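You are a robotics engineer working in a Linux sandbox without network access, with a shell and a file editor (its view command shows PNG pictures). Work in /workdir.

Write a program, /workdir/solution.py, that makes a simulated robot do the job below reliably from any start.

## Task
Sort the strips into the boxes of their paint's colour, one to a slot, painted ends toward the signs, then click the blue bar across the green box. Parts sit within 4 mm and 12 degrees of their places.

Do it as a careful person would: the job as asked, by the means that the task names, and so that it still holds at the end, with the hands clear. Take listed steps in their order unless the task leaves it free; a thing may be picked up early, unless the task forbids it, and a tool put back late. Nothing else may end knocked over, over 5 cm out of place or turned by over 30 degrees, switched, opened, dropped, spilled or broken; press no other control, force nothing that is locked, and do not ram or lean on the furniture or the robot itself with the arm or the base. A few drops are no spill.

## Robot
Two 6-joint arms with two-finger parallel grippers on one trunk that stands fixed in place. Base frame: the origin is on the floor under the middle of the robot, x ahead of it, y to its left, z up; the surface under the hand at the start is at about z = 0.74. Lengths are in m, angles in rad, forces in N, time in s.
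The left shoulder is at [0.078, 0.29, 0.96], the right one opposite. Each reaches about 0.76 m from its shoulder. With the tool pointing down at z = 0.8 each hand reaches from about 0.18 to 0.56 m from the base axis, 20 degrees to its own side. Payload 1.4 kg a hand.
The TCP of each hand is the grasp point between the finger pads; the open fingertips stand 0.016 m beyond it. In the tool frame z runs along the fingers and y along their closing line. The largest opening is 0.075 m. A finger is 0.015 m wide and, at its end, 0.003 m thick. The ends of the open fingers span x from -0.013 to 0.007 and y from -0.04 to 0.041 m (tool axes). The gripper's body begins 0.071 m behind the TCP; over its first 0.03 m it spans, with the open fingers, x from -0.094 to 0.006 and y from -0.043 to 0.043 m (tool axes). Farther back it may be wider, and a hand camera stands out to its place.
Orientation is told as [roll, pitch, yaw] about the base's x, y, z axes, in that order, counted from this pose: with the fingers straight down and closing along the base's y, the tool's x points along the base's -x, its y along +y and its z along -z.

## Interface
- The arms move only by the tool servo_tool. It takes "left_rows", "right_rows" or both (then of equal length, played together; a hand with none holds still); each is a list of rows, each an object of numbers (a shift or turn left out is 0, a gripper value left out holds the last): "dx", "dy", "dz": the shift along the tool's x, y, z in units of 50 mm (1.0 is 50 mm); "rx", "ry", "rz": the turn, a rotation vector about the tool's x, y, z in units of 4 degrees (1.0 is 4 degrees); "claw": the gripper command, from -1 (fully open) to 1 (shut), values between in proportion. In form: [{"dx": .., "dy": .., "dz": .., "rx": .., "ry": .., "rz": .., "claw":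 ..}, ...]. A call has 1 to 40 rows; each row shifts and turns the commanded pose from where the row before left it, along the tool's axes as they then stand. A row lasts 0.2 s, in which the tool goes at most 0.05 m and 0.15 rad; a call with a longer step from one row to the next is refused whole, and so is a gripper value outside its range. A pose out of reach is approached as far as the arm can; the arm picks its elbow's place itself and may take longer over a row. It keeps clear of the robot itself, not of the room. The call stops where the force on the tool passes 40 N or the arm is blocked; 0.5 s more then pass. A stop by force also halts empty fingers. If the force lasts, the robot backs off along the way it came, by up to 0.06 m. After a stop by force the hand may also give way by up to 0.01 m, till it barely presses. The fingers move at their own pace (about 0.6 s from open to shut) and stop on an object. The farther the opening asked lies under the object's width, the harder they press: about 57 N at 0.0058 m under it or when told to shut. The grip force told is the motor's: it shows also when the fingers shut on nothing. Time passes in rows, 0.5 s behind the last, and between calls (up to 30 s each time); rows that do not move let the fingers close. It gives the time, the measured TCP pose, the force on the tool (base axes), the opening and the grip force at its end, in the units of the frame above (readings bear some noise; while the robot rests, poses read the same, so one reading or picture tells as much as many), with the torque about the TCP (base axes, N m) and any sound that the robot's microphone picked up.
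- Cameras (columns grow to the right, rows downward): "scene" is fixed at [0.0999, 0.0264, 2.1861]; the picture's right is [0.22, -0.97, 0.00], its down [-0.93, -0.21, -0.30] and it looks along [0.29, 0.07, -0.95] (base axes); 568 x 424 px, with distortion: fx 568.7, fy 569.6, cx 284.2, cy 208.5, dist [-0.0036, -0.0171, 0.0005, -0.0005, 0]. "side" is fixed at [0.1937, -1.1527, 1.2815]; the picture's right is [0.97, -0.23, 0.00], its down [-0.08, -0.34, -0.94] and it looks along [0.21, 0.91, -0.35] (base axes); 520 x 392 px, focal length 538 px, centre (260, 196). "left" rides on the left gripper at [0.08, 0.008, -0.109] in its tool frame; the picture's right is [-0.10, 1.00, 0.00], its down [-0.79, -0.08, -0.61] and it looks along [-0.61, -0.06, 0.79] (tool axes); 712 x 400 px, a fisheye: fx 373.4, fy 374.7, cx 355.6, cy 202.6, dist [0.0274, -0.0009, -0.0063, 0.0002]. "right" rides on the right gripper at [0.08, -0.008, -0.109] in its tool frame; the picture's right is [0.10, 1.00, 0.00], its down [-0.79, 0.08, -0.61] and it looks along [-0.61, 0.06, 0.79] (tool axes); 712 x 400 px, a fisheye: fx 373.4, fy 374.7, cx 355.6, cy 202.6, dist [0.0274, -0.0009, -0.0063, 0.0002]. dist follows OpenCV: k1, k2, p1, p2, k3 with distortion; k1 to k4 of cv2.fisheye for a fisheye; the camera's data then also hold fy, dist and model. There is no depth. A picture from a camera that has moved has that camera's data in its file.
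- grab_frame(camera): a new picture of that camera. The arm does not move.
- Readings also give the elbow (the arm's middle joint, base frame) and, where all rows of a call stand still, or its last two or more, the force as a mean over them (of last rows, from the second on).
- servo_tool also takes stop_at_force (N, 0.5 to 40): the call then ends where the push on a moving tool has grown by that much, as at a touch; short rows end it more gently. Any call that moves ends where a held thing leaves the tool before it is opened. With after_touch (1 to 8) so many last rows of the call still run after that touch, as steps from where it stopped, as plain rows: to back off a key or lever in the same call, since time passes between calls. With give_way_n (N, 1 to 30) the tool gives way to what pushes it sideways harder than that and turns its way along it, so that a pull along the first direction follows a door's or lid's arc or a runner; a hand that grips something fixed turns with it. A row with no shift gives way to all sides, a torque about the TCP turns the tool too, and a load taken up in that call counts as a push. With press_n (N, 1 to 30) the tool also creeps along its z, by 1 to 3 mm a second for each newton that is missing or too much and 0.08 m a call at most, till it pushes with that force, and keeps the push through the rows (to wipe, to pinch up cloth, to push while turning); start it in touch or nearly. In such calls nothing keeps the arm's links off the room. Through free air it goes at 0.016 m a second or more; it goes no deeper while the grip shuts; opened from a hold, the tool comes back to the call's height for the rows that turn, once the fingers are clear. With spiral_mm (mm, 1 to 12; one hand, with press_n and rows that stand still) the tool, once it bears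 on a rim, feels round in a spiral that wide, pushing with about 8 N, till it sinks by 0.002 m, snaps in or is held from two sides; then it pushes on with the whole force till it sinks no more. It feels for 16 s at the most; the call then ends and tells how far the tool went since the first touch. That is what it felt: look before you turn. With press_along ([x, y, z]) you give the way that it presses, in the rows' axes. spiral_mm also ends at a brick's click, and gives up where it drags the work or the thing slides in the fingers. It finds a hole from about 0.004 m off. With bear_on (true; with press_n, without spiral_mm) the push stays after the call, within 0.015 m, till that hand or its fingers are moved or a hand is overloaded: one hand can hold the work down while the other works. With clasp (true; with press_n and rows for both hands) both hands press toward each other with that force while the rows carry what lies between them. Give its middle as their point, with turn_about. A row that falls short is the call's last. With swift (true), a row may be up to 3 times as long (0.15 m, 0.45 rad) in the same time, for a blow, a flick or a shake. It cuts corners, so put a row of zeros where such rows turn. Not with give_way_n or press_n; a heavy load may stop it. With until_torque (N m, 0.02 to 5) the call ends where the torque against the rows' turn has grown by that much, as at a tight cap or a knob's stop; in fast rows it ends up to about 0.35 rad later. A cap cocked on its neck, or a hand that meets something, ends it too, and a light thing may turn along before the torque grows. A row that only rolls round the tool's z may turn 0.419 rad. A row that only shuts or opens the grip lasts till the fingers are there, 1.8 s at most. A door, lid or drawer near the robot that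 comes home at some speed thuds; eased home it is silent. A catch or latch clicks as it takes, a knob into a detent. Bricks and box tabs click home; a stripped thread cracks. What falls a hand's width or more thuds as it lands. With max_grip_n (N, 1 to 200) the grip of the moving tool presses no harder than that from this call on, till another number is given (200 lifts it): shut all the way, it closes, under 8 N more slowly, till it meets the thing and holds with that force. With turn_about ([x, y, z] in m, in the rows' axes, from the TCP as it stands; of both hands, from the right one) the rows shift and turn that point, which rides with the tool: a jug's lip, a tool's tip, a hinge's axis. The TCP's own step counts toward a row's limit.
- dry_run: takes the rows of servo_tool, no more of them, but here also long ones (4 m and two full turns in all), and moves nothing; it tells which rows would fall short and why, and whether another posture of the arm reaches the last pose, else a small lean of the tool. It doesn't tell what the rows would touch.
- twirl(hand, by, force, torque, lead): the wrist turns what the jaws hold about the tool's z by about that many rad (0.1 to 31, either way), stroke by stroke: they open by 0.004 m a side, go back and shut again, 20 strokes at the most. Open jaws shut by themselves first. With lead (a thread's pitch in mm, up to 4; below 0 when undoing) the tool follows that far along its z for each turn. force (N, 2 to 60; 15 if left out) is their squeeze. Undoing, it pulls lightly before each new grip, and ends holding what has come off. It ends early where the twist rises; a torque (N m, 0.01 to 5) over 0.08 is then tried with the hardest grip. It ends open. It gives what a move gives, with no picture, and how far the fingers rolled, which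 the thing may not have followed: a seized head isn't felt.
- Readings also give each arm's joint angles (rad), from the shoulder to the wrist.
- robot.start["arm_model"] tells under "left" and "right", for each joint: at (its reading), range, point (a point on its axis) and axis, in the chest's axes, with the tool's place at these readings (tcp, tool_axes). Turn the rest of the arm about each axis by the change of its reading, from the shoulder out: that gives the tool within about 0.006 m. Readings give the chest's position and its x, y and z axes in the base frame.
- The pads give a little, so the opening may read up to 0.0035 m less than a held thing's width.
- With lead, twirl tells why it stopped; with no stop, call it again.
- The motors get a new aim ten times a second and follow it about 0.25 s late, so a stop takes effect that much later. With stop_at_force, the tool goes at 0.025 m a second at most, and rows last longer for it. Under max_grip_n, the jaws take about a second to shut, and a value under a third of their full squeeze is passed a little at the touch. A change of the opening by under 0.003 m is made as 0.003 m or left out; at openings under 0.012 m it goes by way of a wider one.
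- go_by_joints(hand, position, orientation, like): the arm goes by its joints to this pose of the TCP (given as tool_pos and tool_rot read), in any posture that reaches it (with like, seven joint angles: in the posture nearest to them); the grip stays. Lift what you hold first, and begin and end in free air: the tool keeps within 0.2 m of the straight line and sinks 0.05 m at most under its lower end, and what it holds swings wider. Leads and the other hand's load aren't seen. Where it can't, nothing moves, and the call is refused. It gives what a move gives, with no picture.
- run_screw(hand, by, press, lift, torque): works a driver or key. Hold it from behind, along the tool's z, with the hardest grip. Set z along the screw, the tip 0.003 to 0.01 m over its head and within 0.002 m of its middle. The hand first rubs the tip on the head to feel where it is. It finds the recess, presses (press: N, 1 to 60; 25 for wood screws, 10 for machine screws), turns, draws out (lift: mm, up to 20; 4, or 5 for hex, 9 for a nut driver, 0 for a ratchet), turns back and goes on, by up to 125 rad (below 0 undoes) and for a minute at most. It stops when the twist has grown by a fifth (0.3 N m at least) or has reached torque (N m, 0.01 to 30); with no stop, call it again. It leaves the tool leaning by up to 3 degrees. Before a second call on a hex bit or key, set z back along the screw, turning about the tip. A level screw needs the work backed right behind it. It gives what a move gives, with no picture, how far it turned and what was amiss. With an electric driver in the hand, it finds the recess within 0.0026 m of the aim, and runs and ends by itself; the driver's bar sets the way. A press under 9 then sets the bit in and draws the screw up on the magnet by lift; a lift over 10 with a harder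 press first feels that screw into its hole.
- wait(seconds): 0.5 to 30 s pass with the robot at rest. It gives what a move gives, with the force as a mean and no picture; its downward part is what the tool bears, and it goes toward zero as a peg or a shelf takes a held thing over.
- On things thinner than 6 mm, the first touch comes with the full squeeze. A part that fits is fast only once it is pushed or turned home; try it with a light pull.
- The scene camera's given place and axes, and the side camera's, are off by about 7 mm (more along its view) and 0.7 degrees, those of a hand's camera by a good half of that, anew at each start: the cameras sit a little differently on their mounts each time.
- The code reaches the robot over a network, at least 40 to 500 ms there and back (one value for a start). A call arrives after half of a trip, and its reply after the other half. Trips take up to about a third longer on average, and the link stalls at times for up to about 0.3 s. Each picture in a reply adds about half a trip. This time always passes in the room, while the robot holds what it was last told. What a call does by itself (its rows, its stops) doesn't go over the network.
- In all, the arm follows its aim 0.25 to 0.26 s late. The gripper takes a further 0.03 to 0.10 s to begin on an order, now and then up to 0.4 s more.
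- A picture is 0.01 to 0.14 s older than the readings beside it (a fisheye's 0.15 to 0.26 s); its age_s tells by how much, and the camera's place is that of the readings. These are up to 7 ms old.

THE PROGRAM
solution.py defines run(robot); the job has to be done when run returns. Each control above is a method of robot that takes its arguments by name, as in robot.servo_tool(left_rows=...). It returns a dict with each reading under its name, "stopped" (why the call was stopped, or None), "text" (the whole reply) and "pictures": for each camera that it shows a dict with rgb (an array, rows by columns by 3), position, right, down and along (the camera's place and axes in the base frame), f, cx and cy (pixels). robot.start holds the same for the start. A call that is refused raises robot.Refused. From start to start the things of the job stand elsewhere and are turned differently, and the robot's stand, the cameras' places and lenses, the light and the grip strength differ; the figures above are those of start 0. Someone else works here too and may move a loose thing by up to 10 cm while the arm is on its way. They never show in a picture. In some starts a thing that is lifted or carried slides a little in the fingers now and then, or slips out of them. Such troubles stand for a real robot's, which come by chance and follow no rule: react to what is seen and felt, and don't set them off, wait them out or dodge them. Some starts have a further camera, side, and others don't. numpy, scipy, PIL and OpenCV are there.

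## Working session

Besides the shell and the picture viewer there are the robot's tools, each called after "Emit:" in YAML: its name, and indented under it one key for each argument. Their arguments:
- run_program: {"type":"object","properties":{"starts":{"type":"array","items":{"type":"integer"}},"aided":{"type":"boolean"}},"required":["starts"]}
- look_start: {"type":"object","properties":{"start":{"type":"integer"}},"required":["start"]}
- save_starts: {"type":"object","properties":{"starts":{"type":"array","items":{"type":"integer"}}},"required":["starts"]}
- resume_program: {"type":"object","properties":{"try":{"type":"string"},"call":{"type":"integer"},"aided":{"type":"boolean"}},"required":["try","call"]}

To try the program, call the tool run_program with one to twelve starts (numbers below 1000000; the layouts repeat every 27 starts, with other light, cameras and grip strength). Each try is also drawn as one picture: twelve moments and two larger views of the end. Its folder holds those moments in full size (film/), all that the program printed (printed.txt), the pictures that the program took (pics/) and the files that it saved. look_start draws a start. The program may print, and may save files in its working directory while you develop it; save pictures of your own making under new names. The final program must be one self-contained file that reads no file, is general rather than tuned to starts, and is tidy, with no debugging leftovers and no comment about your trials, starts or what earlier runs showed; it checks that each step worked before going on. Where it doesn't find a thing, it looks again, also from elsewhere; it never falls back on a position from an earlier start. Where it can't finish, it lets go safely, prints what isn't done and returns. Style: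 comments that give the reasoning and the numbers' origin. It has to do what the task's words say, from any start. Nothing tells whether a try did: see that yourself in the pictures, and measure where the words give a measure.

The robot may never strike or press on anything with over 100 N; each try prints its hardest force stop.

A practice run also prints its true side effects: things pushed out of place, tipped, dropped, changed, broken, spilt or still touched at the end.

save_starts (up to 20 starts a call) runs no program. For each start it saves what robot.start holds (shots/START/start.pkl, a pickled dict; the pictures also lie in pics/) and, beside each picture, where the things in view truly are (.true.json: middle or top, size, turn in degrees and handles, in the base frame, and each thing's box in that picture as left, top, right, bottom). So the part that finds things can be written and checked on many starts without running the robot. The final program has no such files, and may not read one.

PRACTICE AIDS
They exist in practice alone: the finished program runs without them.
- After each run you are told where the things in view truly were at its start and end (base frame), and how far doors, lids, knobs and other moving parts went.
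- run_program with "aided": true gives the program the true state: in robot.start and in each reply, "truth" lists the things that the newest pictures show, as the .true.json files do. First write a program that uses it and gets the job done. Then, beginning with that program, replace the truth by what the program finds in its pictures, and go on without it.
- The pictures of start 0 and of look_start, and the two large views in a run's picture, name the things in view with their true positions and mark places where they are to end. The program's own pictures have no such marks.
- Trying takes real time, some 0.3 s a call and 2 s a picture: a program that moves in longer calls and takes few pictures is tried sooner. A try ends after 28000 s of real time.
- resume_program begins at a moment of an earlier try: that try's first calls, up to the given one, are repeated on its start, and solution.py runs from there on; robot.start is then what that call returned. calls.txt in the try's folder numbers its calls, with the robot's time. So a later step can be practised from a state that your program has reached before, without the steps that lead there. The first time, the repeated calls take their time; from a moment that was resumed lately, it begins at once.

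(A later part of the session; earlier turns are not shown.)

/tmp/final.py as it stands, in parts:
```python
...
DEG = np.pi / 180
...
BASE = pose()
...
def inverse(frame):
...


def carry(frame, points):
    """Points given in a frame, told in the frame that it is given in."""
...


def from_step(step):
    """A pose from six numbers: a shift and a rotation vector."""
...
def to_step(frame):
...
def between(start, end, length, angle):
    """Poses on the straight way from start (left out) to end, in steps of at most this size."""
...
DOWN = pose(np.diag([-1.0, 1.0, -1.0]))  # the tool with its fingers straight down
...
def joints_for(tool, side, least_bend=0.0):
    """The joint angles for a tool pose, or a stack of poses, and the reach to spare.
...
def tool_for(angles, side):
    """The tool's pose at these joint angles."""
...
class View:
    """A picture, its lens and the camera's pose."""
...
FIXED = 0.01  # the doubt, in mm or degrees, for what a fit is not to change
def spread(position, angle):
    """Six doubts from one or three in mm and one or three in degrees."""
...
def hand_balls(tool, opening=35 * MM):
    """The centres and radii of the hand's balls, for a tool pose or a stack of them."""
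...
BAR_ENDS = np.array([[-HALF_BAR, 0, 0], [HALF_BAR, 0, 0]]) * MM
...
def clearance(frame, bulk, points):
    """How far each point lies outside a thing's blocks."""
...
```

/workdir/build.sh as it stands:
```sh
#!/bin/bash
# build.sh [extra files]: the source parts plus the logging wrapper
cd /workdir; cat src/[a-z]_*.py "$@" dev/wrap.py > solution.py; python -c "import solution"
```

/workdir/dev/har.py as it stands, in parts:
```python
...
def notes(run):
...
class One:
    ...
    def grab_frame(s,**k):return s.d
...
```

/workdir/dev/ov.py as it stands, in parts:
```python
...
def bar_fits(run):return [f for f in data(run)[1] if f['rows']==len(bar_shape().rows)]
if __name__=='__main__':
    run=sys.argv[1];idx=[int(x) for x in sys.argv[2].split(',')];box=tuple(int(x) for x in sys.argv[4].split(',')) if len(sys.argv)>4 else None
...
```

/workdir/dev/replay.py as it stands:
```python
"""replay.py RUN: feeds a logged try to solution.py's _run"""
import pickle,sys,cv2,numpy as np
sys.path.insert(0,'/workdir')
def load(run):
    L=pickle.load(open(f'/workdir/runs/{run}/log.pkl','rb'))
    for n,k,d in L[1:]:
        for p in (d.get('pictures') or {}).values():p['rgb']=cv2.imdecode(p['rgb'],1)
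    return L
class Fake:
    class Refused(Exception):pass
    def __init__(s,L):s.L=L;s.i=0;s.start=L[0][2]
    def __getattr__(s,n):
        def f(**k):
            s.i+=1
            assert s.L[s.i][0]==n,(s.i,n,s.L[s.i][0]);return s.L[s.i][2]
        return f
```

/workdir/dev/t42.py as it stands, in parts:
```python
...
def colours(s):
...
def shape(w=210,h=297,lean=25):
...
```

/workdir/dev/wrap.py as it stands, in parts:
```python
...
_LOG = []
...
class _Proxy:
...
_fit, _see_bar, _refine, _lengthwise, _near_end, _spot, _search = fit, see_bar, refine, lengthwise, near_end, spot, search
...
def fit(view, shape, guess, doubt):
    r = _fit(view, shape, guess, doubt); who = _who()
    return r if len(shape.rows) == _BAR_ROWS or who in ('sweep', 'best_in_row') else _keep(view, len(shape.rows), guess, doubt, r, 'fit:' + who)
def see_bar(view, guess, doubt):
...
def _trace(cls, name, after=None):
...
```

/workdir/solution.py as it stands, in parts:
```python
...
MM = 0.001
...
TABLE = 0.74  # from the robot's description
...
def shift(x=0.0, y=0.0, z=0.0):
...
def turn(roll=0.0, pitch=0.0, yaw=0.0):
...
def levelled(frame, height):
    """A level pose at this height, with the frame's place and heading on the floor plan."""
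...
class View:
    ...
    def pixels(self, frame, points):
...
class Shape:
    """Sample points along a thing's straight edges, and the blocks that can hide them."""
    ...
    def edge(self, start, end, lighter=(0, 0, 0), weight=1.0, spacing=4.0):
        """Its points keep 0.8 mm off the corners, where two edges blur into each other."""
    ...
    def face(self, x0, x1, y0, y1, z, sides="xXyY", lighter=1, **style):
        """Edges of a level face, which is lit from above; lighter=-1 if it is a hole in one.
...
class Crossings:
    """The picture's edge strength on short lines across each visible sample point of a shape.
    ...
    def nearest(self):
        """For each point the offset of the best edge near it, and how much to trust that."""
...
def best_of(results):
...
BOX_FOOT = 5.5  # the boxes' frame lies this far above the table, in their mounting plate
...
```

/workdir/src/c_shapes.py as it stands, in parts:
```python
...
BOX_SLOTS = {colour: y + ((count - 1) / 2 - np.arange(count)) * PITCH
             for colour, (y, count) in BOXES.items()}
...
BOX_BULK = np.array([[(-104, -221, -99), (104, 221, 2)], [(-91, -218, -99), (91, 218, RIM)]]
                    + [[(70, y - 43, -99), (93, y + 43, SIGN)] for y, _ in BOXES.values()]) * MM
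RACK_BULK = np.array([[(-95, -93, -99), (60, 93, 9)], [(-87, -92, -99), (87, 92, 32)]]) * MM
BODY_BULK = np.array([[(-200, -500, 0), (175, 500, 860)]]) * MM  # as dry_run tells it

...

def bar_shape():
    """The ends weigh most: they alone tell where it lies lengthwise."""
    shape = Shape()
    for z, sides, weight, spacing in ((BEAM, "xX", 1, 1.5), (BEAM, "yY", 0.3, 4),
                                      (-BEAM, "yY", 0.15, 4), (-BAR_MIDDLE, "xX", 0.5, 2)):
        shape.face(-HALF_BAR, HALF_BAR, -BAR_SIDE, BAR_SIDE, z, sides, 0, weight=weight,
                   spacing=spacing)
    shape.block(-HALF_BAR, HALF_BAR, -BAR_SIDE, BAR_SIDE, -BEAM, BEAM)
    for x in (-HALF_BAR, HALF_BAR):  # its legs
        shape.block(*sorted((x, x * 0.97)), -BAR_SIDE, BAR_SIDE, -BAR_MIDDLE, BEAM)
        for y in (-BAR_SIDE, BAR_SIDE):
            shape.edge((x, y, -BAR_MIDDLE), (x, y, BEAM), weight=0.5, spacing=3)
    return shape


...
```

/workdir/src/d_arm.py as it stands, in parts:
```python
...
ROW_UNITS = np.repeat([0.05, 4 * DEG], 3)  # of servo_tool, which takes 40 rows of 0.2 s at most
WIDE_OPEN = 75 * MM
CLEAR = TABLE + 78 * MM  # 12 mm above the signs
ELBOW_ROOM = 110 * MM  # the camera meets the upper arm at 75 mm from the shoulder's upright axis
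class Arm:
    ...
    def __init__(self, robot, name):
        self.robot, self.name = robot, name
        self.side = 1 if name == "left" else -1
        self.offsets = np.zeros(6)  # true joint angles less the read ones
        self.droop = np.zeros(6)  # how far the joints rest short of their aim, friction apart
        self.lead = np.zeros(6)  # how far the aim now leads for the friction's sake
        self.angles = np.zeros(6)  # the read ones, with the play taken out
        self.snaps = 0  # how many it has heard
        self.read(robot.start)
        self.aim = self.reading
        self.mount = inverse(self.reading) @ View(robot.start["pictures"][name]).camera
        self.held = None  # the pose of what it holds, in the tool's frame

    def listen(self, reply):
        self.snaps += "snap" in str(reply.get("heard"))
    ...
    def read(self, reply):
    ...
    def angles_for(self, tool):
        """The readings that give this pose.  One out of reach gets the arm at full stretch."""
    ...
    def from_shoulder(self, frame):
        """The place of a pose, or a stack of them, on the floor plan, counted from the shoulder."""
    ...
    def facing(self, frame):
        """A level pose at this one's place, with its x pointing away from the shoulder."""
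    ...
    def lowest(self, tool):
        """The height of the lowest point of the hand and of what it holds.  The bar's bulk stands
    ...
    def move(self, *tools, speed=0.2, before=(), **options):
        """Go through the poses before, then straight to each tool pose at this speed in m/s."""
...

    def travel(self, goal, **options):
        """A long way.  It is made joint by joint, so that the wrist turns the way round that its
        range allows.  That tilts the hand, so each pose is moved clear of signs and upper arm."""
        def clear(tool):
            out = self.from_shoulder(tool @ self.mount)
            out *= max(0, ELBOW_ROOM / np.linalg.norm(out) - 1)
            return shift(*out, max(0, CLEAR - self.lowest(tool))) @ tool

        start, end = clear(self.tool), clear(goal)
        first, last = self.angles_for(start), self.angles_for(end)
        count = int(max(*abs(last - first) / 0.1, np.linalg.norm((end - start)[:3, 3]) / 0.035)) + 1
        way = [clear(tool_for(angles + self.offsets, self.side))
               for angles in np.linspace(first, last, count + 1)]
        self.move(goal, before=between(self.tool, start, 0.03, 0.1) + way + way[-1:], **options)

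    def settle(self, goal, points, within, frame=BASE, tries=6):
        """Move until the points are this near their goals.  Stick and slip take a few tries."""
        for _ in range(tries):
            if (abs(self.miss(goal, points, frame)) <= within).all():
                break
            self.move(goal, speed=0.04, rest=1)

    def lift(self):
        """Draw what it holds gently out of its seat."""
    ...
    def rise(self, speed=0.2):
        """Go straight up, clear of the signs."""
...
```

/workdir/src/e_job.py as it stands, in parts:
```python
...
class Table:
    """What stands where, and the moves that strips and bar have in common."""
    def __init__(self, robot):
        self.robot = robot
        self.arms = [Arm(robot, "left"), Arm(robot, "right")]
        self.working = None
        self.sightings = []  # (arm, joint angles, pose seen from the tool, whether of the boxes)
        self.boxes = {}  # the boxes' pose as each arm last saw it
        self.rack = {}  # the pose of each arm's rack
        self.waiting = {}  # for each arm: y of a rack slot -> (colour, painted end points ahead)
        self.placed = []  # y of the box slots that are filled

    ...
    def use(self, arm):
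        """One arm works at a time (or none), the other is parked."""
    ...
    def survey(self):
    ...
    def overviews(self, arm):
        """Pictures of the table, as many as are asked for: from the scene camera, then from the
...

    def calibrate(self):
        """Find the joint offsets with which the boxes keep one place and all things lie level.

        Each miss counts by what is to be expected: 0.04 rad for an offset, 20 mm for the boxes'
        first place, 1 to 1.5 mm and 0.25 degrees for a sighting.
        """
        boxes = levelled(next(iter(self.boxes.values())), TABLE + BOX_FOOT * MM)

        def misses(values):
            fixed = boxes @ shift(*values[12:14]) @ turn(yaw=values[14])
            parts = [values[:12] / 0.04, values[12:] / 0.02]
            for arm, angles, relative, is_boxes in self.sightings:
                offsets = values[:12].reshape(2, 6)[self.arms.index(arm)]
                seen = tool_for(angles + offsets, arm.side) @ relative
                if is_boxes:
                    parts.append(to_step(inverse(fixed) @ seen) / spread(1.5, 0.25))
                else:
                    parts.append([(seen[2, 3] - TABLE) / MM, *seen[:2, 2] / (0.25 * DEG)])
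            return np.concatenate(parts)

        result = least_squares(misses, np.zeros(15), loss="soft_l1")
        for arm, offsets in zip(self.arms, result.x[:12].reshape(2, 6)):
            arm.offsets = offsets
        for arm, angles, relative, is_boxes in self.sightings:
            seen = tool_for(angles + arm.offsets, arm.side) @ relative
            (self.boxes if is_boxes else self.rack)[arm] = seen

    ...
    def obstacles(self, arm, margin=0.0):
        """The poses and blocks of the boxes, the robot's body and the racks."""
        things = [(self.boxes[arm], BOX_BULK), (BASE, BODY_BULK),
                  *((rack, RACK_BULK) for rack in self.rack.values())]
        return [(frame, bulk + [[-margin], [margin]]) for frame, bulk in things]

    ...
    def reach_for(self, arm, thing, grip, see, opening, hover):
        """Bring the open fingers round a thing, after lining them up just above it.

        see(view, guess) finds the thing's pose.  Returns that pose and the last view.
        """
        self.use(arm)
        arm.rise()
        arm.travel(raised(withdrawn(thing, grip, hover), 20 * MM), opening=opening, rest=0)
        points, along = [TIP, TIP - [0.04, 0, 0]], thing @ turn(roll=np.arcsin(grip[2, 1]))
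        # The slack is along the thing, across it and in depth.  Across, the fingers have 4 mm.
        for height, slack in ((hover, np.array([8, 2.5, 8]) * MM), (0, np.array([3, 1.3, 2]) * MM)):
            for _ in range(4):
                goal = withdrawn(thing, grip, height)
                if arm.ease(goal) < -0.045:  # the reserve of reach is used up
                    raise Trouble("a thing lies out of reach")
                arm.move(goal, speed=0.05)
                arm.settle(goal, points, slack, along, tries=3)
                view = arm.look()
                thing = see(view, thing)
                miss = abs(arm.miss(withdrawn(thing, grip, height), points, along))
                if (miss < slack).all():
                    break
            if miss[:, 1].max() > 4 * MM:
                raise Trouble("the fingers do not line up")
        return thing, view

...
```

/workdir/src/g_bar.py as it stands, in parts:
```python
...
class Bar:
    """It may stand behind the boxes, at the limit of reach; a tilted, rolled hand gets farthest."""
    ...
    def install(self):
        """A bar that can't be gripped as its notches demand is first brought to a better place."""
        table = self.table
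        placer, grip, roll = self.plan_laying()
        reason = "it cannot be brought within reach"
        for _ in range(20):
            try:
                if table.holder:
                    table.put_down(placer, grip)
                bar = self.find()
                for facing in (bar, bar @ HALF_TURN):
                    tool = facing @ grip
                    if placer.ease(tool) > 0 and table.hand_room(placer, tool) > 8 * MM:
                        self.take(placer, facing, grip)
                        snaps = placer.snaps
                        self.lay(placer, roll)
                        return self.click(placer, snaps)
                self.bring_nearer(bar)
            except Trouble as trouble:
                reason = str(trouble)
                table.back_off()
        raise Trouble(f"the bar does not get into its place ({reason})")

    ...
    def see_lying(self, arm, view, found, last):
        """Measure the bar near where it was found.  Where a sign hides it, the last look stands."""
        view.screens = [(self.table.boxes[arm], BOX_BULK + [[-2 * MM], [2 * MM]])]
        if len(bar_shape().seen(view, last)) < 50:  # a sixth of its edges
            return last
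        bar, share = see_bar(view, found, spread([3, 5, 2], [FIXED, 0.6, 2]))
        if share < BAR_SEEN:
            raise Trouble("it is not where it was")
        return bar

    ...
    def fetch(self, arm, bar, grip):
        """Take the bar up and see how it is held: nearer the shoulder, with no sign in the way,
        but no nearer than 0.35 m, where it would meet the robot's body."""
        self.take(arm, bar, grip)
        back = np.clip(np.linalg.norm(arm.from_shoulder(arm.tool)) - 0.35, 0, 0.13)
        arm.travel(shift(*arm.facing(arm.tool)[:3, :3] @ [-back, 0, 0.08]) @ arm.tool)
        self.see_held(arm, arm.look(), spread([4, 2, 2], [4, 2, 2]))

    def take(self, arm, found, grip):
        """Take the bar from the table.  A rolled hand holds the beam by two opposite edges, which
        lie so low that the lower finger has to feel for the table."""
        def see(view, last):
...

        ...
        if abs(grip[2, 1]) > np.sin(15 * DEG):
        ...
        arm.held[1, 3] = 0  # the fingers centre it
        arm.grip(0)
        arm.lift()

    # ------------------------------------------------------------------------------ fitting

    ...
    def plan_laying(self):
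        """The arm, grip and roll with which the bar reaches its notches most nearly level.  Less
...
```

```bash
cd /workdir; cat > dev/t43.py <<'EOF'
import sys;sys.path+=['/workdir','/workdir/dev']
from t42 import *
def colours2(s):
    m=colours(s);m['not white']=1-m['white'];return m
View.colours=colours2
for run,p,cam,b in pickle.load(open('/workdir/dev/scenes.pkl','rb')):
    v=View(p,cam)
    g,sc=S._spot(v,[('white',210,0,50),('not white',210,-50,0)],0,np.arange(-120,-59,3)*DEG,(b[0,3],b[0,3]+.45,b[1,3]-.5,b[1,3]+.5))
    f,sh=S._fit(v,shape(210,297,30),g,spread([15,8,4],[FIXED,FIXED,2]))
    print(run[-3:],round(sc,2),(carry(inverse(b),f[:3,3])*1000).round(),round(sh,2),(to_step(inverse(g)@f)*1000).round()[[0,1,2,5]],end=' | ' if int(run[-3:])%2 else '\n')
EOF
time python dev/t43.py
```

```text
298 0.5 [ 142. -128.   -6.] 0.88 [ 3.  1. -0. 20.]
301 0.5 [218. -72.   2.] 1.0 [ 2. -1.  8. 19.] | 308 0.4 [165. -60.   2.] 0.84 [ 2.  5.  8. 44.]
313 0.51 [155.   4.  -3.] 1.0 [ 2. -1.  2. -7.] | 299 0.52 [ 195. -145.    6.] 1.0 [-0. -3. 11. 13.] | 300 0.42 [ 155. -134.   -3.] 0.74 [26.  4.  3.  3.]
302 0.52 [196. -15.  -5.] 0.88 [-1.  1.  1.  2.]
303 0.38 [265. -19.  -5.] 0.43 [ -7. -11.   0.  37.] | 304 0.47 [141. -46.   4.] 1.0 [ -2.  -4.   9. -23.]
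307 0.53 [ 215. -114.   -2.] 0.77 [ 5. -1.  4.  3.] | 315 0.36 [ 194. -127.   15.] 0.53 [-1.  7. 20. 55.] | 316 0.5 [214. -51.   5.] 1.0 [ -5.  -3.  11. -21.]
305 0.45 [247. -33.  -7.] 0.43 [ 42. -30.  -2.  40.] | 306 0.51 [ 388. -267.   -8.] 0.39 [-22. -12.  -2.  83.]
309 0.5 [189. -77.  -8.] 0.89 [-2. -0. -2. -2.] | 310 0.56 [172.  13.   7.] 1.0 [ 2. -5. 12. -1.]
311 0.55 [181.  12.   5.] 1.0 [-6. -4. 11. -1.] | 312 0.5 [196. -67.  -2.] 0.86 [ 0.  0.  3. 11.]
326 0.47 [ 255. -169.   10.] 0.52 [ -5. -13.  15.  61.]
297 0.35 [ 53.  -5. -10.] 0.53 [  0.  -1.  -5. -13.] | 314 0.5 [143. -80.  -8.] 0.97 [ 1.  2. -2. 17.]
317 0.53 [ 162. -102.    4.] 0.92 [ 7. -2. 10. 21.] | 318 0.53 [ 394. -137.   -5.] 0.41 [-6. -7.  0. 20.]
319 0.55 [ 212. -104.   -4.] 0.96 [-0. -1.  1. -1.] | 320 0.52 [399. -52.  -5.] 0.29 [-23.  -9.   0.   8.]
321 0.51 [222. -16.  -6.] 0.97 [ 1.  3. -0. 19.] | 322 0.47 [250. -71.  -3.] 0.42 [-1. 29.  2. 27.]
323 0.41 [ 258. -113.  -10.] 0.37 [-14. -23.  -4. -88.] | 407 0.48 [ 255. -167.   15.] 0.48 [ -6. -14.  21.  68.] | 414 0.42 [ 268. -167.   -4.] 0.51 [-11.  26.   2.  50.]
426 0.5 [ 191. -135.    1.] 0.75 [ -2.   2.   6. -27.]
428 0.57 [392. -37. -11.] 0.31 [-14. -11.  -5. -64.]
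real	0m7.598s
user	0m7.606s
sys	0m0.194s
```

```bash
cd /workdir; cat > dev/t44.py <<'EOF'
import sys,time;sys.path+=['/workdir','/workdir/dev']
from ov import *
import solution as S
def board_shape():
    shape=Shape();shape.face(0,297,-210,210,0,spacing=8);return shape
def board_shape():
    shape = Shape()
    corners = [(0, -210, 0), (0, 210, 0), (148, 210, 257), (148, -210, 257)]
    for start, end in zip(corners, corners[1:] + corners[:1]):
        shape.edge(start, end, np.subtract((74, 0, 128), start), spacing=8)
    return shape
for run,p,cam,b in pickle.load(open('/workdir/dev/scenes.pkl','rb')):
    v=View(p,cam);t=time.time();sh=board_shape()
    R=[S._fit(v,sh,b@shift(x,y,-BOX_FOOT*MM)@turn(yaw=a),spread([25,25,3],[FIXED,FIXED,4])) for x,y,a in product((.14,.21,.28),np.arange(-.24,.25,.06),(-.15,0,.15))]
    f,s=best_of(R)
    wrong=max([r[1] for r in R if abs((r[0]-f)[:2,3]).max()>.025])
    print(run[-3:],(carry(inverse(b),f[:3,3])*1000).round(),round(to_step(inverse(b)@f)[5]/DEG),round(s,2),'wrong',round(wrong,2),'n',sum(r[1]>s-.1 for r in R),round(time.time()-t,1),end=' | ' if int(run[-3:])%2 else '\n')
EOF
time python dev/t44.py
```

```text
298 [ 142. -128.   -6.] -2 0.87 wrong 0.65 n 3 1.5
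301 [219. -72.   2.] 1 1.0 wrong 0.62 n 14 1.4 | 308 [169. -59.   6.] 5 0.74 wrong 0.54 n 7 1.3
313 [155.   4.  -4.] -7 1.0 wrong 0.72 n 2 1.2 | 299 [ 195. -145.    5.] -5 1.0 wrong 0.77 n 5 1.2 | 300 [ 154. -132.   -6.] -4 0.92 wrong 0.82 n 1 1.4
302 [196. -15.  -5.] 5 0.87 wrong 0.64 n 1 1.5
303 [147. -65.  -4.] 7 0.95 wrong 0.8 n 1 1.2 | 304 [142. -46.   4.] -1 0.99 wrong 0.65 n 10 1.5
307 [ 215. -114.   -4.] -3 0.86 wrong 0.71 n 2 1.4 | 315 [ 121. -120.   -2.] -1 0.86 wrong 0.57 n 1 1.3 | 316 [214. -51.   6.] -1 1.0 wrong 0.7 n 11 1.3
305 [117. -17.  -7.] -2 0.86 wrong 0.68 n 4 1.4 | 306 [ 181. -104.    3.] -5 0.96 wrong 0.7 n 8 1.3
309 [189. -77.  -7.] 9 0.87 wrong 0.62 n 2 1.3 | 310 [172.  13.   7.] -6 1.0 wrong 0.63 n 12 1.3
311 [182.  12.   5.] 12 1.0 wrong 0.74 n 9 1.3 | 312 [196. -67.  -2.] 1 0.86 wrong 0.69 n 2 1.3
326 [ 197. -146.   -8.] -5 0.86 wrong 0.7 n 3 1.4
297 [ 200. -283.   -9.] 4 0.73 wrong 0.63 n 4 1.3 | 314 [143. -80.  -7.] -2 0.96 wrong 0.7 n 4 1.2
317 [ 163. -101.   -2.] -8 0.85 wrong 0.64 n 10 1.2 | 318 [ 190. -136.    5.] 2 0.81 wrong 0.64 n 11 1.4
319 [ 212. -104.   -4.] 0 0.98 wrong 0.65 n 3 1.3 | 320 [224. -59.  -5.] 0 0.91 wrong 0.76 n 1 1.3
321 [222. -16.  -5.] -1 0.96 wrong 0.7 n 6 1.3 | 322 [154. -44.   3.] -12 0.87 wrong 0.57 n 9 1.4
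323 [ 164. -144.    7.] 10 0.71 wrong 0.63 n 7 1.3 | 407 [ 196. -145.   -5.] -5 0.85 wrong 0.67 n 1 1.4 | 414 [ 179. -105.    5.] -3 0.8 wrong 0.65 n 9 1.4
426 [ 190. -135.   -7.] 2 0.86 wrong 0.61 n 1 1.5
428 [223. -59.   4.] 0 1.0 wrong 0.71 n 14 1.4
real	0m43.202s
user	0m43.170s
sys	0m0.081s
```

```bash
cd /workdir; cat > dev/t45.py <<'EOF'
import sys,time;sys.path+=['/workdir','/workdir/dev']
from ov import *
import solution as S
def board_shape(w=210,back=148,up=257,z=0):
    shape = Shape()
    corners = [(0, -w, z), (0, w, z), (back, w, up), (back, -w, up)]
    for start, end in zip(corners, corners[1:] + corners[:1]):
        shape.edge(start, end, np.subtract((74, 0, 128), start), spacing=8)
    return shape
good={301:(219,-72,1),313:(155,4,-7),299:(195,-145,-5),304:(142,-46,-1),316:(214,-51,-1),310:(172,13,-6),311:(182,12,12),428:(223,-59,0),306:(181,-104,-5),321:(222,-16,-1),319:(212,-104,0)}
if __name__=='__main__':
  V=[]
  for run,p,cam,b in pickle.load(open('/workdir/dev/scenes.pkl','rb')):
    if int(run[-3:]) in good:
        x,y,a=good[int(run[-3:])];v=View(p,cam);g=b@shift(x*MM,y*MM,.005)@turn(yaw=a*DEG);f,s=S._fit(v,board_shape(),g,spread([4,4,3],[FIXED,FIXED,1]))
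        cut=Crossings(v,board_shape(),f,2);o,t=cut.nearest();V.append((v,levelled(f,TABLE),cut,cut.pixels+o[:,None]*cut.normal,t))
  def res(z):
    out=[]
    for i,(v,f,cut,px,t) in enumerate(V):
        q=cut.points/MM;u=q[:,2]/257
        pts=np.c_[u*z[1],q[:,1]/210*z[0],z[3]+u*(z[2]-z[3])]*MM
        fr=f@shift(*z[4+3*i:6+3*i]*MM)@turn(yaw=z[6+3*i]*MM)
        out.append(((v.pixels(fr,pts)-px)*cut.normal).sum(1)*t)
    return np.concatenate(out)
  r=least_squares(res,np.r_[210,148,257,0,np.zeros(3*len(V))],loss='soft_l1',f_scale=.4);print(r.x[:4],np.std(r.fun),np.median(abs(r.fun)))
EOF
time python dev/t45.py
```

```text
[211.3098 149.3118 260.2393  -3.5318] 0.434771429924168 0.1304430027000631
real	0m1.133s
user	0m1.555s
sys	0m0.083s
```

```bash
cd /workdir; cat > dev/t46.py <<'EOF'
from t45 import *
for run,p,cam,b in pickle.load(open('/workdir/dev/scenes.pkl','rb')):
    v=View(p,cam);t=time.time();sh=board_shape(211.3,149,262)
    R=[S._fit(v,sh,b@shift(x,y,-BOX_FOOT*MM)@turn(yaw=a),spread([20,20,4],[FIXED,FIXED,3])) for x,y,a in product((.13,.18,.23),np.arange(-.2,.21,.04),(-.15,0,.15))]
    f,s=best_of(R)
    wrong=max([r[1] for r in R if abs((r[0]-f)[:2,3]).max()>.025])
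    print(run[-3:],(carry(inverse(b),f[:3,3])*1000).round(),round(to_step(inverse(b)@f)[5]/DEG),round(s,2),'wrong',round(wrong,2),'n',sum(r[1]>wrong for r in R),end=' | ' if int(run[-3:])%2 else '\n')
EOF
time python dev/t46.py
```

```text
298 [ 145. -128.   -7.] -2 1.0 wrong 0.63 n 20
301 [222. -71.  -8.] 1 1.0 wrong 0.64 n 18 | 308 [165. -61. -12.] 5 0.85 wrong 0.62 n 12
313 [158.   3. -11.] -7 1.0 wrong 0.71 n 8 | 299 [ 198. -146.   -1.] -5 1.0 wrong 0.65 n 15 | 300 [ 156. -131.   -5.] -5 0.99 wrong 0.73 n 4
302 [198. -16.  -5.] 5 1.0 wrong 0.63 n 23
303 [147. -65. -13.] 7 0.93 wrong 0.84 n 2 | 304 [145. -46.  -6.] -1 1.0 wrong 0.66 n 17
307 [ 217. -114.   -4.] -3 1.0 wrong 0.7 n 18 | 315 [ 122. -119.  -11.] -1 0.85 wrong 0.83 n 1 | 316 [219. -53.  -7.] -1 1.0 wrong 0.89 n 19
305 [118. -16. -17.] -2 0.87 wrong 0.7 n 13 | 306 [ 183. -107.   -4.] -4 1.0 wrong 0.69 n 20
309 [192. -75.  -8.] 9 0.93 wrong 0.65 n 18 | 310 [176.  11.  -4.] -6 1.0 wrong 0.63 n 29
311 [185.  11.  -5.] 12 1.0 wrong 0.86 n 18 | 312 [198. -67.  -3.] 1 1.0 wrong 0.6 n 19
326 [ 198. -146.   -6.] -5 0.91 wrong 0.63 n 21
297 [ 193. -171.  -19.] 4 0.9 wrong 0.61 n 3 | 314 [146. -82. -17.] -2 0.94 wrong 0.7 n 12
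317 [ 165. -102.   -4.] -8 1.0 wrong 0.64 n 18 | 318 [ 192. -136.   -4.] 2 1.0 wrong 0.63 n 24
319 [ 214. -104.   -7.] 0 1.0 wrong 0.64 n 21 | 320 [224. -60.  -0.] 0 0.99 wrong 0.76 n 16
321 [225. -16. -15.] -1 0.95 wrong 0.7 n 17 | 322 [154. -43.  -4.] -12 1.0 wrong 0.63 n 14
323 [ 161. -146.   -3.] 11 0.8 wrong 0.63 n 7 | 407 [ 197. -145.  -15.] -5 0.85 wrong 0.58 n 23 | 414 [ 182. -106.    0.] -4 0.88 wrong 0.65 n 17
426 [ 192. -135.   -7.] 2 1.0 wrong 0.61 n 27
428 [225. -59.  -6.] 0 1.0 wrong 0.7 n 19
real	0m59.261s
user	0m58.597s
sys	0m0.067s
```

```bash
cd /workdir; cat > dev/t47.py <<'EOF'
"""clearance of hand and held bar from the board along the logged aims"""
from t45 import *
import re
BULK=np.array([[(k*37,-212,-99),(300,212,64*k+(32 if k else 20))] for k in range(5)])*MM
for run,p,cam,b in pickle.load(open('/workdir/dev/scenes.pkl','rb')):
    if run<'025':continue
    v=View(p,cam);sh=board_shape(211.3,149,262)
    L=pickle.load(open(f'/workdir/runs/{run}/log.pkl','rb'));F=[f for f in pickle.load(open(f'/workdir/runs/{run}/fits.pkl','rb'))]
    bx=[f for f in F if len(f['blind'])==712*400//8 and f['rows']>900]
    if not bx:continue
    f,s=best_of([S._fit(v,sh,b@shift(x,y,-BOX_FOOT*MM)@turn(yaw=a),spread([20,20,4],[FIXED,FIXED,3])) for x,y,a in product((.13,.18,.23),np.arange(-.2,.05,.04),(-.15,0,.15))])
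    boxes=levelled([x for x in bx if abs(x['frame'][:2,3]-b[:2,3]).max()<.05][-1]['frame'],b[2,3]);board=boxes@inverse(b)@f
    line=[l for l in open(f'/workdir/runs/{run}/notes.txt') if 'calibrate' in l or 'offsets' in l]
    if not line:print(run,'no cal');continue
    off=np.array([float(x) for x in re.findall(r'-?\d+\.\d*',line[-1].split(']',1)[1])][:12]).reshape(2,6)/1000
    B={x['pic']:x for x in F if x['rows']==S._BAR_ROWS and x['share']>.55}
    aim={n:shift(*L[0][2][n+'_tool_pos'])@turn(*L[0][2][n+'_tool_rot'])@DOWN for n in('left','right')};n=0;held=None;bar=None;worst=[(9,0),(9,0)]
    for nm,k,d in L[1:]:
        if d.get('pictures'):
            n+=1
            if n in B:bar=B[n]['frame']
        for i,name in enumerate(('left','right')):
            if name+'_rows' not in k:continue
            side=1-2*i;true=lambda t:tool_for(joints_for(t,side)[0]+off[i],side)
            for r in k[name+'_rows']:
                aim[name]=aim[name]@from_step(np.array([r[x] for x in('dx','dy','dz','rx','ry','rz')])*ROW_UNITS)
                t=true(aim[name]);c,rad=hand_balls(t);worst[0]=min(worst[0],((clearance(board,BULK,c)-rad).min(),n))
                if held is not None:worst[1]=min(worst[1],(clearance(board,BULK,carry(t@held,np.linspace(*BAR_ENDS,9))).min()-.014,n))
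            rd=shift(*d[name+'_tool_pos'])@turn(*d[name+'_tool_rot'])@DOWN
            if d['stopped'] or 'out of reach' in d['text']:aim[name]=rd
            gripping=d[name+'_grasp_force']>10 and d[name+'_opening']>.015
            if gripping and held is None and bar is not None:held=inverse(true(rd))@bar
            if not gripping:held=None
    print(run,'hand',round(worst[0][0]*1000),worst[0][1],'bar',round(worst[1][0]*1000),worst[1][1])
EOF
time python dev/t47.py
```

```text
025_start299 no cal
025_start300 no cal
025_start302 no cal
025_start303 no cal
025_start304 no cal
025_start307 no cal
025_start315 no cal
025_start316 no cal
026_start305 no cal
026_start306 no cal
026_start309 no cal
026_start310 no cal
026_start311 no cal
026_start312 no cal
026_start326 no cal
027_start297 no cal
027_start314 no cal
027_start317 no cal
027_start318 no cal
027_start319 no cal
027_start320 no cal
027_start321 no cal
027_start322 no cal
027_start323 no cal
028_start407 hand 174 113 bar 119 165
028_start414 hand -6 209 bar -28 215
028_start426 hand 160 110 bar -3 157
028_start428 hand 133 159 bar 76 159
real	0m40.161s
user	0m36.901s
sys	0m1.795s
```

```bash
cd /workdir; grep STOP runs/028_start414/notes.txt; cat > dev/t48.py <<'EOF'
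import sys,glob,re;sys.path+=['/workdir','/workdir/dev']
from ov import *
for run in ['028_start414','028_start426','028_start407','027_start318']:
  L=pickle.load(open(f'/workdir/runs/{run}/log.pkl','rb'))
  for name,side in(('left',1),('right',-1)):
    A0=aim=shift(*L[0][2][name+'_tool_pos'])@turn(*L[0][2][name+'_tool_rot'])@DOWN;D=[]
    for nm,k,d in L[1:]:
        if name+'_rows' not in k:continue
        qs=[joints_for(aim,side)[0]]
        for r in k[name+'_rows']:
            aim=aim@from_step(np.array([r[x] for x in('dx','dy','dz','rx','ry','rz')])*ROW_UNITS)
        if d['stopped'] or 'out of reach' in d['text']:break
        rd=shift(*d[name+'_tool_pos'])@turn(*d[name+'_tool_rot'])@DOWN
        last=k[name+'_rows'][-1]
        if abs(last['dx'])+abs(last['dz'])<1e-6 and abs(d[name+'_force'][2])<3:D.append((aim,joints_for(rd,side)[0]))
    A=np.array([x[0] for x in D]);Q=np.array([x[1] for x in D])
    W=np.array([3,5,5,9,9,9])/1000
    def res(z,mode):
        X=A0@from_step(z[:6])@inverse(A0) if mode else np.eye(4)
        return ((joints_for(X@A,side)[0]-Q-z[6:]*(mode!=2))/W).ravel()
    r0,r1,r2=(least_squares(res,np.zeros(12),args=(m,),loss='soft_l1') for m in(0,1,2))
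    print(run,name,len(D),'start',L[0][2][name+'_tool_pos'],L[0][2][name+'_tool_rot'],'cost',round(r0.cost),round(r1.cost),round(r2.cost))
    for r in(r1,r2):
        T=A0@from_step(r.x[:6]);print('     aim0',T[:3,3].round(4),to_step(T@inverse(DOWN))[3:].round(4),'droop',(r.x[6:]*1000).round(1))
EOF
python dev/t48.py
```

```text
[215 1203] STOP stopped in row 2 (left hand): the force on the tool passed its limit at 40 N (the readings are from after the stop); the commanded pose is now the measured one []
028_start414 left 303 start [0.3322, 0.2146, 0.9844] [-0.007, -0.007, -0.009] cost 1468 987 1010
     aim0 [0.333  0.2138 0.9836] [-0.0075 -0.011  -0.0198] droop [-9.5  3.5 -0.7 -5.2 -0.7 -3. ]
     aim0 [0.3338 0.2163 0.9849] [-0.0079 -0.0123 -0.0098] droop [0. 0. 0. 0. 0. 0.]
028_start414 right 123 start [0.281, -0.4264, 1.0078] [-0.005, 0.01, -0.009] cost 254 248 253
     aim0 [ 0.2756 -0.4362  1.0078] [-0.0062  0.0156 -0.0521] droop [-44.2   4.6  -2.7  -1.3   1.1   2.5]
     aim0 [ 0.2806 -0.4266  1.0087] [-0.0066  0.014  -0.0089] droop [0. 0. 0. 0. 0. 0.]
028_start426 left 192 start [0.283, 0.1801, 1.007] [0.002, -0.007, -0.012] cost 406 345 361
     aim0 [0.2849 0.1824 1.0072] [ 0.0057 -0.003  -0.0036] droop [ 9.4  2.4 -3.8  1.   1.4 -1.9]
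     aim0 [0.2833 0.1804 1.0073] [ 0.0051 -0.0042 -0.0133] droop [0. 0. 0. 0. 0. 0.]
028_start426 right 113 start [0.2878, -0.4171, 0.9822] [-0.005, 0.009, -0.009] cost 193 187 193
     aim0 [ 0.2884 -0.4172  0.9824] [-0.0076  0.0079 -0.0066] droop [ 0.3  2.2 -0.5 -5.3 -0.9  3.2]
     aim0 [ 0.2877 -0.4172  0.9832] [-0.0071  0.0103 -0.008 ] droop [0. 0. 0. 0. 0. 0.]
028_start407 left 150 start [0.3064, 0.1335, 0.9845] [-0.01, -0.004, -0.01] cost 335 295 302
     aim0 [0.3064 0.1355 0.9851] [-0.0118 -0.0014 -0.0003] droop [ 7.8 -2.   2.9 -2.3 -2.8  0. ]
     aim0 [0.3055 0.1335 0.9849] [-0.0099 -0.0001 -0.0079] droop [0. 0. 0. 0. 0. 0.]
028_start407 right 150 start [0.2696, -0.4469, 0.9832] [-0.009, 0.002, -0.01] cost 325 304 307
     aim0 [ 0.2764 -0.4369  0.9855] [-0.0119 -0.0004  0.0338] droop [43.6 -3.1  0.6 -1.8  0.9  0.5]
     aim0 [ 0.2704 -0.4462  0.9854] [-0.0134  0.0031 -0.0098] droop [0. 0. 0. 0. 0. 0.]
027_start318 left 162 start [0.3387, 0.2052, 0.9839] [-0.002, -0.005, -0.012] cost 397 318 322
     aim0 [0.3404 0.2138 0.9831] [ 0.0018 -0.0029  0.023 ] droop [33.   1.1  4.3 -5.  -0.  -0.9]
     aim0 [0.3378 0.2044 0.9843] [ 0.0014 -0.0033 -0.0094] droop [0. 0. 0. 0. 0. 0.]
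027_start318 right 107 start [0.2873, -0.4167, 0.9821] [-0.003, 0.011, -0.009] cost 160 157 159
     aim0 [ 0.2762 -0.4355  0.9839] [-0.0041  0.0091 -0.0938] droop [-85.2  -2.5  -2.7   0.3   0.7   2. ]
     aim0 [ 0.2865 -0.4166  0.9833] [-0.0058  0.0124 -0.0095] droop [0. 0. 0. 0. 0. 0.]
```

```bash
cd /workdir; cp -r src old/src_028; python - <<'EOF'
import re
def sub(path, old, new):
    s=open(path).read(); assert s.count(old)==1,(path,old,s.count(old)); open(path,'w').write(s.replace(old,new))
c,d,e,g='src/c_shapes.py','src/d_arm.py','src/e_job.py','src/g_bar.py'
sub(c,'''BODY_BULK = np.array''','''BOARD_BULK = np.array([[(0, -212, -99), (300, 212, 80)], [(45, -212, -99), (300, 212, 262)]]) * MM
BODY_BULK = np.array''')
sub(c,'''def bar_shape():''','''def board_shape():
    """The instruction board's white face, which leans back from its foot by 30 degrees."""
    shape = Shape()
    corners = [(0, -211.3, 0), (0, 211.3, 0), (149, 211.3, 262), (149, -211.3, 262)]
    for start, end in zip(corners, corners[1:] + corners[:1]):
        shape.edge(start, end, np.mean(corners, 0) - start, spacing=8)
    return shape


def bar_shape():''')
sub(d,'''        self.held = None  # the pose of what it holds, in the tool's frame
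''','''        self.held = None  # the pose of what it holds, in the tool's frame
        self.farthest = np.inf  # the x beyond which that might meet the instruction board
''')
sub(d,'''    def travel(self, goal, **options):
        """A long way.  It is made joint by joint, so that the wrist turns the way round that its
        range allows.  That tilts the hand, so each pose is moved clear of signs and upper arm."""
        def clear(tool):
            out = self.from_shoulder(tool @ self.mount)
            out *= max(0, ELBOW_ROOM / np.linalg.norm(out) - 1)
            return shift(*out, max(0, CLEAR - self.lowest(tool))) @ tool

        start, end = clear(self.tool), clear(goal)
''','''    def cleared(self, tool):
        """The pose moved clear of the upper arm, the instruction board and the signs."""
        out = self.from_shoulder(tool @ self.mount)
        out *= max(0, ELBOW_ROOM / np.linalg.norm(out) - 1)
        if self.held is not None:
            out[0] -= max(0, carry(tool @ self.held, BAR_ENDS)[:, 0].max() - self.farthest)
        return shift(*out, max(0, CLEAR - self.lowest(tool))) @ tool

    def travel(self, goal, **options):
        """A long way.  It is made joint by joint, so that the wrist turns the way round that its
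        range allows.  That tilts and swings the hand, so each pose on the way is cleared."""
        start, end = self.cleared(self.tool), self.cleared(goal)
''')
sub(d,'''        way = [clear(tool_for(''','''        way = [self.cleared(tool_for(''')
sub(d,'''    def settle(self''','''    def approach(self, goal):
        """A short, straight way.  Near full stretch the joints turn far for it, and one move would
        end 8 mm aside; in steps of 4 mm the droop is learnt before the end."""
        if self.angles_for(goal)[2] < STRETCHED:
            for tool in between(self.tool, goal, 4 * MM, 0.1)[:-1]:
                self.move(tool, rest=1)
        self.move(goal, speed=0.05)

    def settle(self''')
sub(d,'''WIDE_OPEN =''','''STRETCHED = 0.75  # the elbow's bend 35 mm short of full stretch
WIDE_OPEN =''')
sub(e,'''                arm.move(goal, speed=0.05)
                arm.settle(goal, points''','''                arm.approach(goal)
                arm.settle(goal, points''')
sub(e,'''        self.waiting = {}''','''        self.fixtures = [(BASE, BODY_BULK)]  # poses and blocks of other things in the way
        self.waiting = {}''')
sub(e,'''        """The poses and blocks of the boxes, the robot's body and the racks."""
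        things = [(self.boxes[arm], BOX_BULK), (BASE, BODY_BULK),
''','''        """The poses and blocks of all that is in the way."""
        things = [(self.boxes[arm], BOX_BULK), *self.fixtures,
''')
sub(e,'''    def calibrate(self):''','''    def find_board(self):
        """The instruction board stands somewhere behind the boxes, and is only to be avoided.  A
        right fit finds 0.8 of its edges or more."""
        arm, doubt = self.arms[0], spread([20, 20, 4], [FIXED, FIXED, 3])
        places = [levelled(self.boxes[arm], TABLE) @ shift(x, y) @ turn(yaw=yaw) for x, y, yaw
                  in product((0.13, 0.18, 0.23), np.arange(-0.2, 0.21, 0.04), (-0.15, 0, 0.15))]
        for view in self.overviews(arm):
            board, share = best_of(fit(view, board_shape(), place, doubt) for place in places)
            if share > 0.75:
                self.fixtures.append((board, BOARD_BULK))
                for arm in self.arms:  # at the height of travel its face lies 45 mm farther
                    arm.farthest = carry(board, BOARD_BULK[0] * [0, 1, 0])[:, 0].min()
                return

    def calibrate(self):''')
sub(g,'''        table = self.table
        placer, grip, roll = self.plan_laying()''','''        table = self.table
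        table.find_board()
        placer, grip, roll = self.plan_laying()''')
sub(g,'for _ in range(20):','for _ in range(30):')
sub(g,'''        """Measure the bar near where it was found.  Where a sign hides it, the last look stands."""''',
'''        """Measure the bar near where it was last seen, and more widely round where it was found:
        the arm's readings can be 9 mm and 2 degrees off.  Behind a sign, the last look stands."""''')
sub(g,'''        bar, share = see_bar(view, found, spread([3, 5, 2], [FIXED, 0.6, 2]))
''','''        doubt = spread([3, 5, 2], [FIXED, 0.6, 2])
        bar, share = best_of([see_bar(view, last, doubt), see_bar(view, found, 2 * doubt)])
''')
sub(g,'''        arm.travel(shift(*arm.facing(arm.tool)[:3, :3] @ [-back, 0, 0.08]) @ arm.tool)''',
'''        arm.travel(arm.cleared(shift(*arm.facing(arm.tool)[:3, 0] * -back) @ arm.tool))''')
sub(g,'''        arm.grip(0)
        arm.lift()
''','''        arm.grip(0)
        arm.lift()
        arm.rise()
''')
EOF
sed -i "s/or who in ('sweep', 'best_in_row')/or who in ('sweep', 'best_in_row', 'find_board')/" dev/wrap.py
cat >> dev/wrap.py <<'EOF'
_trace(Table, 'find_board', lambda s, r, a: ([f[0][:3, 3] * 1000 for f in s.fixtures], s.arms[0].farthest * 1000))
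EOF
cat > dev/t_res.py <<'EOF'


def resumed(robot):
    start = dict(robot.wait(seconds=0.5))
    start["pictures"] = {n: robot.grab_frame(camera=n)["pictures"][n] for n in ("left", "right")}
    robot.start = start
    _LOG[0] = ("start", {}, start); del _LOG[1:]; _Proxy.npic = 0
    table = Table(robot)
    table.waiting = {arm: {} for arm in table.arms}
    global RACK_SEEN
    RACK_SEEN = 0.8
    table.survey()
    table.placed = [y for slots in BOX_SLOTS.values() for y in slots]
    return table


def run(robot):
    table = resumed(robot)
    Bar(table).install()
    table.use(None)
EOF
./build.sh dev/t_res.py; grep -n "grab_frame" runs/028_start414/calls.txt | grep scene | head -12
```

```text
(no output)
```

```bash
cd /workdir; python - <<'EOF'
import pickle
L=pickle.load(open('/workdir/runs/028_start414/log.pkl','rb'));n=0
for i,(nm,k,d) in enumerate(L):
    if i and d.get('pictures'):
        n+=1
        if 'scene' in d['pictures'] and n>150:print(n,i,round(d['time']),end='; ')
EOF
echo; sed -n '655,660p' runs/028_start414/calls.txt | cut -c1-150
```

```text
655 933.5 s servo_tool
656 934.9 s servo_tool
657 935.9 s servo_tool
658 936.9 s servo_tool
659 937.9 s servo_tool
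660 942.6 s servo_toolTraceback (most recent call last):
  File "<stdin>", line 6, in <module>
KeyError: 'time'
```

```bash
cd /workdir; python - <<'EOF'
import pickle
L=pickle.load(open('/workdir/runs/028_start414/log.pkl','rb'));n=0
for i,(nm,k,d) in enumerate(L):
    if i and d.get('pictures'):
        n+=1
        if 'scene' in d['pictures'] and n>150:print(n,i,round(L[i-1][2].get('time',0)),end='; ')
EOF
echo; sed -n '535,545p' runs/028_start414/calls.txt | cut -c1-150; head -3 runs/028_start414/calls.txt
```

```text
157 570 777; 159 576 793; 164 595 821; 168 609 844; 173 619 869; 176 633 894; 179 647 919; 182 661 943; 185 677 972; 189 691 993; 195 716 1027; 198 730 1052; 201 745 1080; 204 759 1104; 207 783 1143; 210 803 1177; 216 838 1225; 224 889 1295; 
535 737.2 s servo_tool
536 737.3 s grab_frame
537 738.7 s servo_tool
538 739.7 s servo_tool
539 739.8 s grab_frame
540 741.2 s servo_tool
541 742.2 s servo_tool
542 743.2 s servo_tool
543 743.3 s grab_frame
544 744.6 s servo_tool
545 745.6 s servo_tool
1 3.4 s servo_tool
2 5.4 s servo_tool
3 5.5 s grab_frame
```

Emit:
resume_program:
  try: "028_start414"
  call: 576

```text
start 414: the program ran to its end; ended at 3011 s after 1628 calls; force stops 0; side effects: none; picture: runs/029_start414/film.png
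truly, at the start (base frame, m): yellow-tipped strip middle [0.525, 0.527, 0.766], turned -109.0 degrees; green-tipped strip middle [0.518, 0.506, 0.766], turned -109.0 degrees; green-tipped strip middle [0.511, 0.486, 0.766], turned 71.0 degrees; yellow-tipped strip middle [0.504, 0.465, 0.766], turned -109.0 degrees; green-tipped strip middle [0.496, 0.444, 0.766], turned -109.0 degrees; yellow-tipped strip middle [0.489, 0.423, 0.766], turned 71.0 degrees; yellow-tipped strip middle [0.482, 0.402, 0.766], turned -109.0 degrees; green-tipped strip middle [0.475, 0.382, 0.766], turned -109.0 degrees; green-tipped strip middle [0.485, -0.224, 0.766], turned -67.0 degrees; red-tipped strip middle [0.493, -0.244, 0.766], turned 113.0 degrees; green-tipped strip middle [0.502, -0.264, 0.766], turned -67.0 degrees; green-tipped strip middle [0.511, -0.284, 0.766], turned -67.0 degrees; red-tipped strip middle [0.519, -0.305, 0.766], turned -67.0 degrees; red-tipped strip middle [0.528, -0.325, 0.766], turned -67.0 degrees; green-tipped strip middle [0.537, -0.345, 0.766], turned 113.0 degrees; red-tipped strip middle [0.545, -0.365, 0.766], turned -67.0 degrees
truly, at the end (base frame, m): yellow-tipped strip middle [0.511, 0.286, 0.766], turned -90.0 degrees; green-tipped strip middle [0.51, 0.167, 0.766], turned -90.0 degrees; green-tipped strip middle [0.509, 0.101, 0.766], turned -90.0 degrees; yellow-tipped strip middle [0.51, 0.264, 0.766], turned -90.0 degrees; green-tipped strip middle [0.509, 0.145, 0.766], turned -90.0 degrees; yellow-tipped strip middle [0.511, 0.22, 0.766], turned -90.0 degrees; yellow-tipped strip middle [0.511, 0.242, 0.766], turned -90.0 degrees; green-tipped strip middle [0.511, 0.123, 0.766], turned -90.0 degrees; green-tipped strip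 middle [0.51, 0.013, 0.766], turned -90.0 degrees; red-tipped strip middle [0.509, -0.04, 0.766], turned -90.0 degrees; green-tipped strip middle [0.509, 0.035, 0.766], turned -90.0 degrees; green-tipped strip middle [0.509, 0.057, 0.766], turned -90.0 degrees; red-tipped strip middle [0.51, -0.106, 0.766], turned -90.0 degrees; red-tipped strip middle [0.51, -0.084, 0.766], turned -90.0 degrees; green-tipped strip middle [0.509, 0.079, 0.766], turned -90.0 degrees; red-tipped strip middle [0.51, -0.062, 0.766], turned -90.0 degrees
Traceback (most recent call last):
  File "solution.py", line 1917, in run
    p = _Proxy(robot); _run(p); p.grab_frame(camera='scene')
                       ~~~~^^^
  File "solution.py", line 1836, in run
    Bar(table).install()
    ~~~~~~~~~~~~~~~~~~^^
  File "solution.py", line 1531, in install
    raise Trouble(f"the bar does not get into its place ({reason})")
<run_path>.Trouble: the bar does not get into its place (it does not snap in)
```

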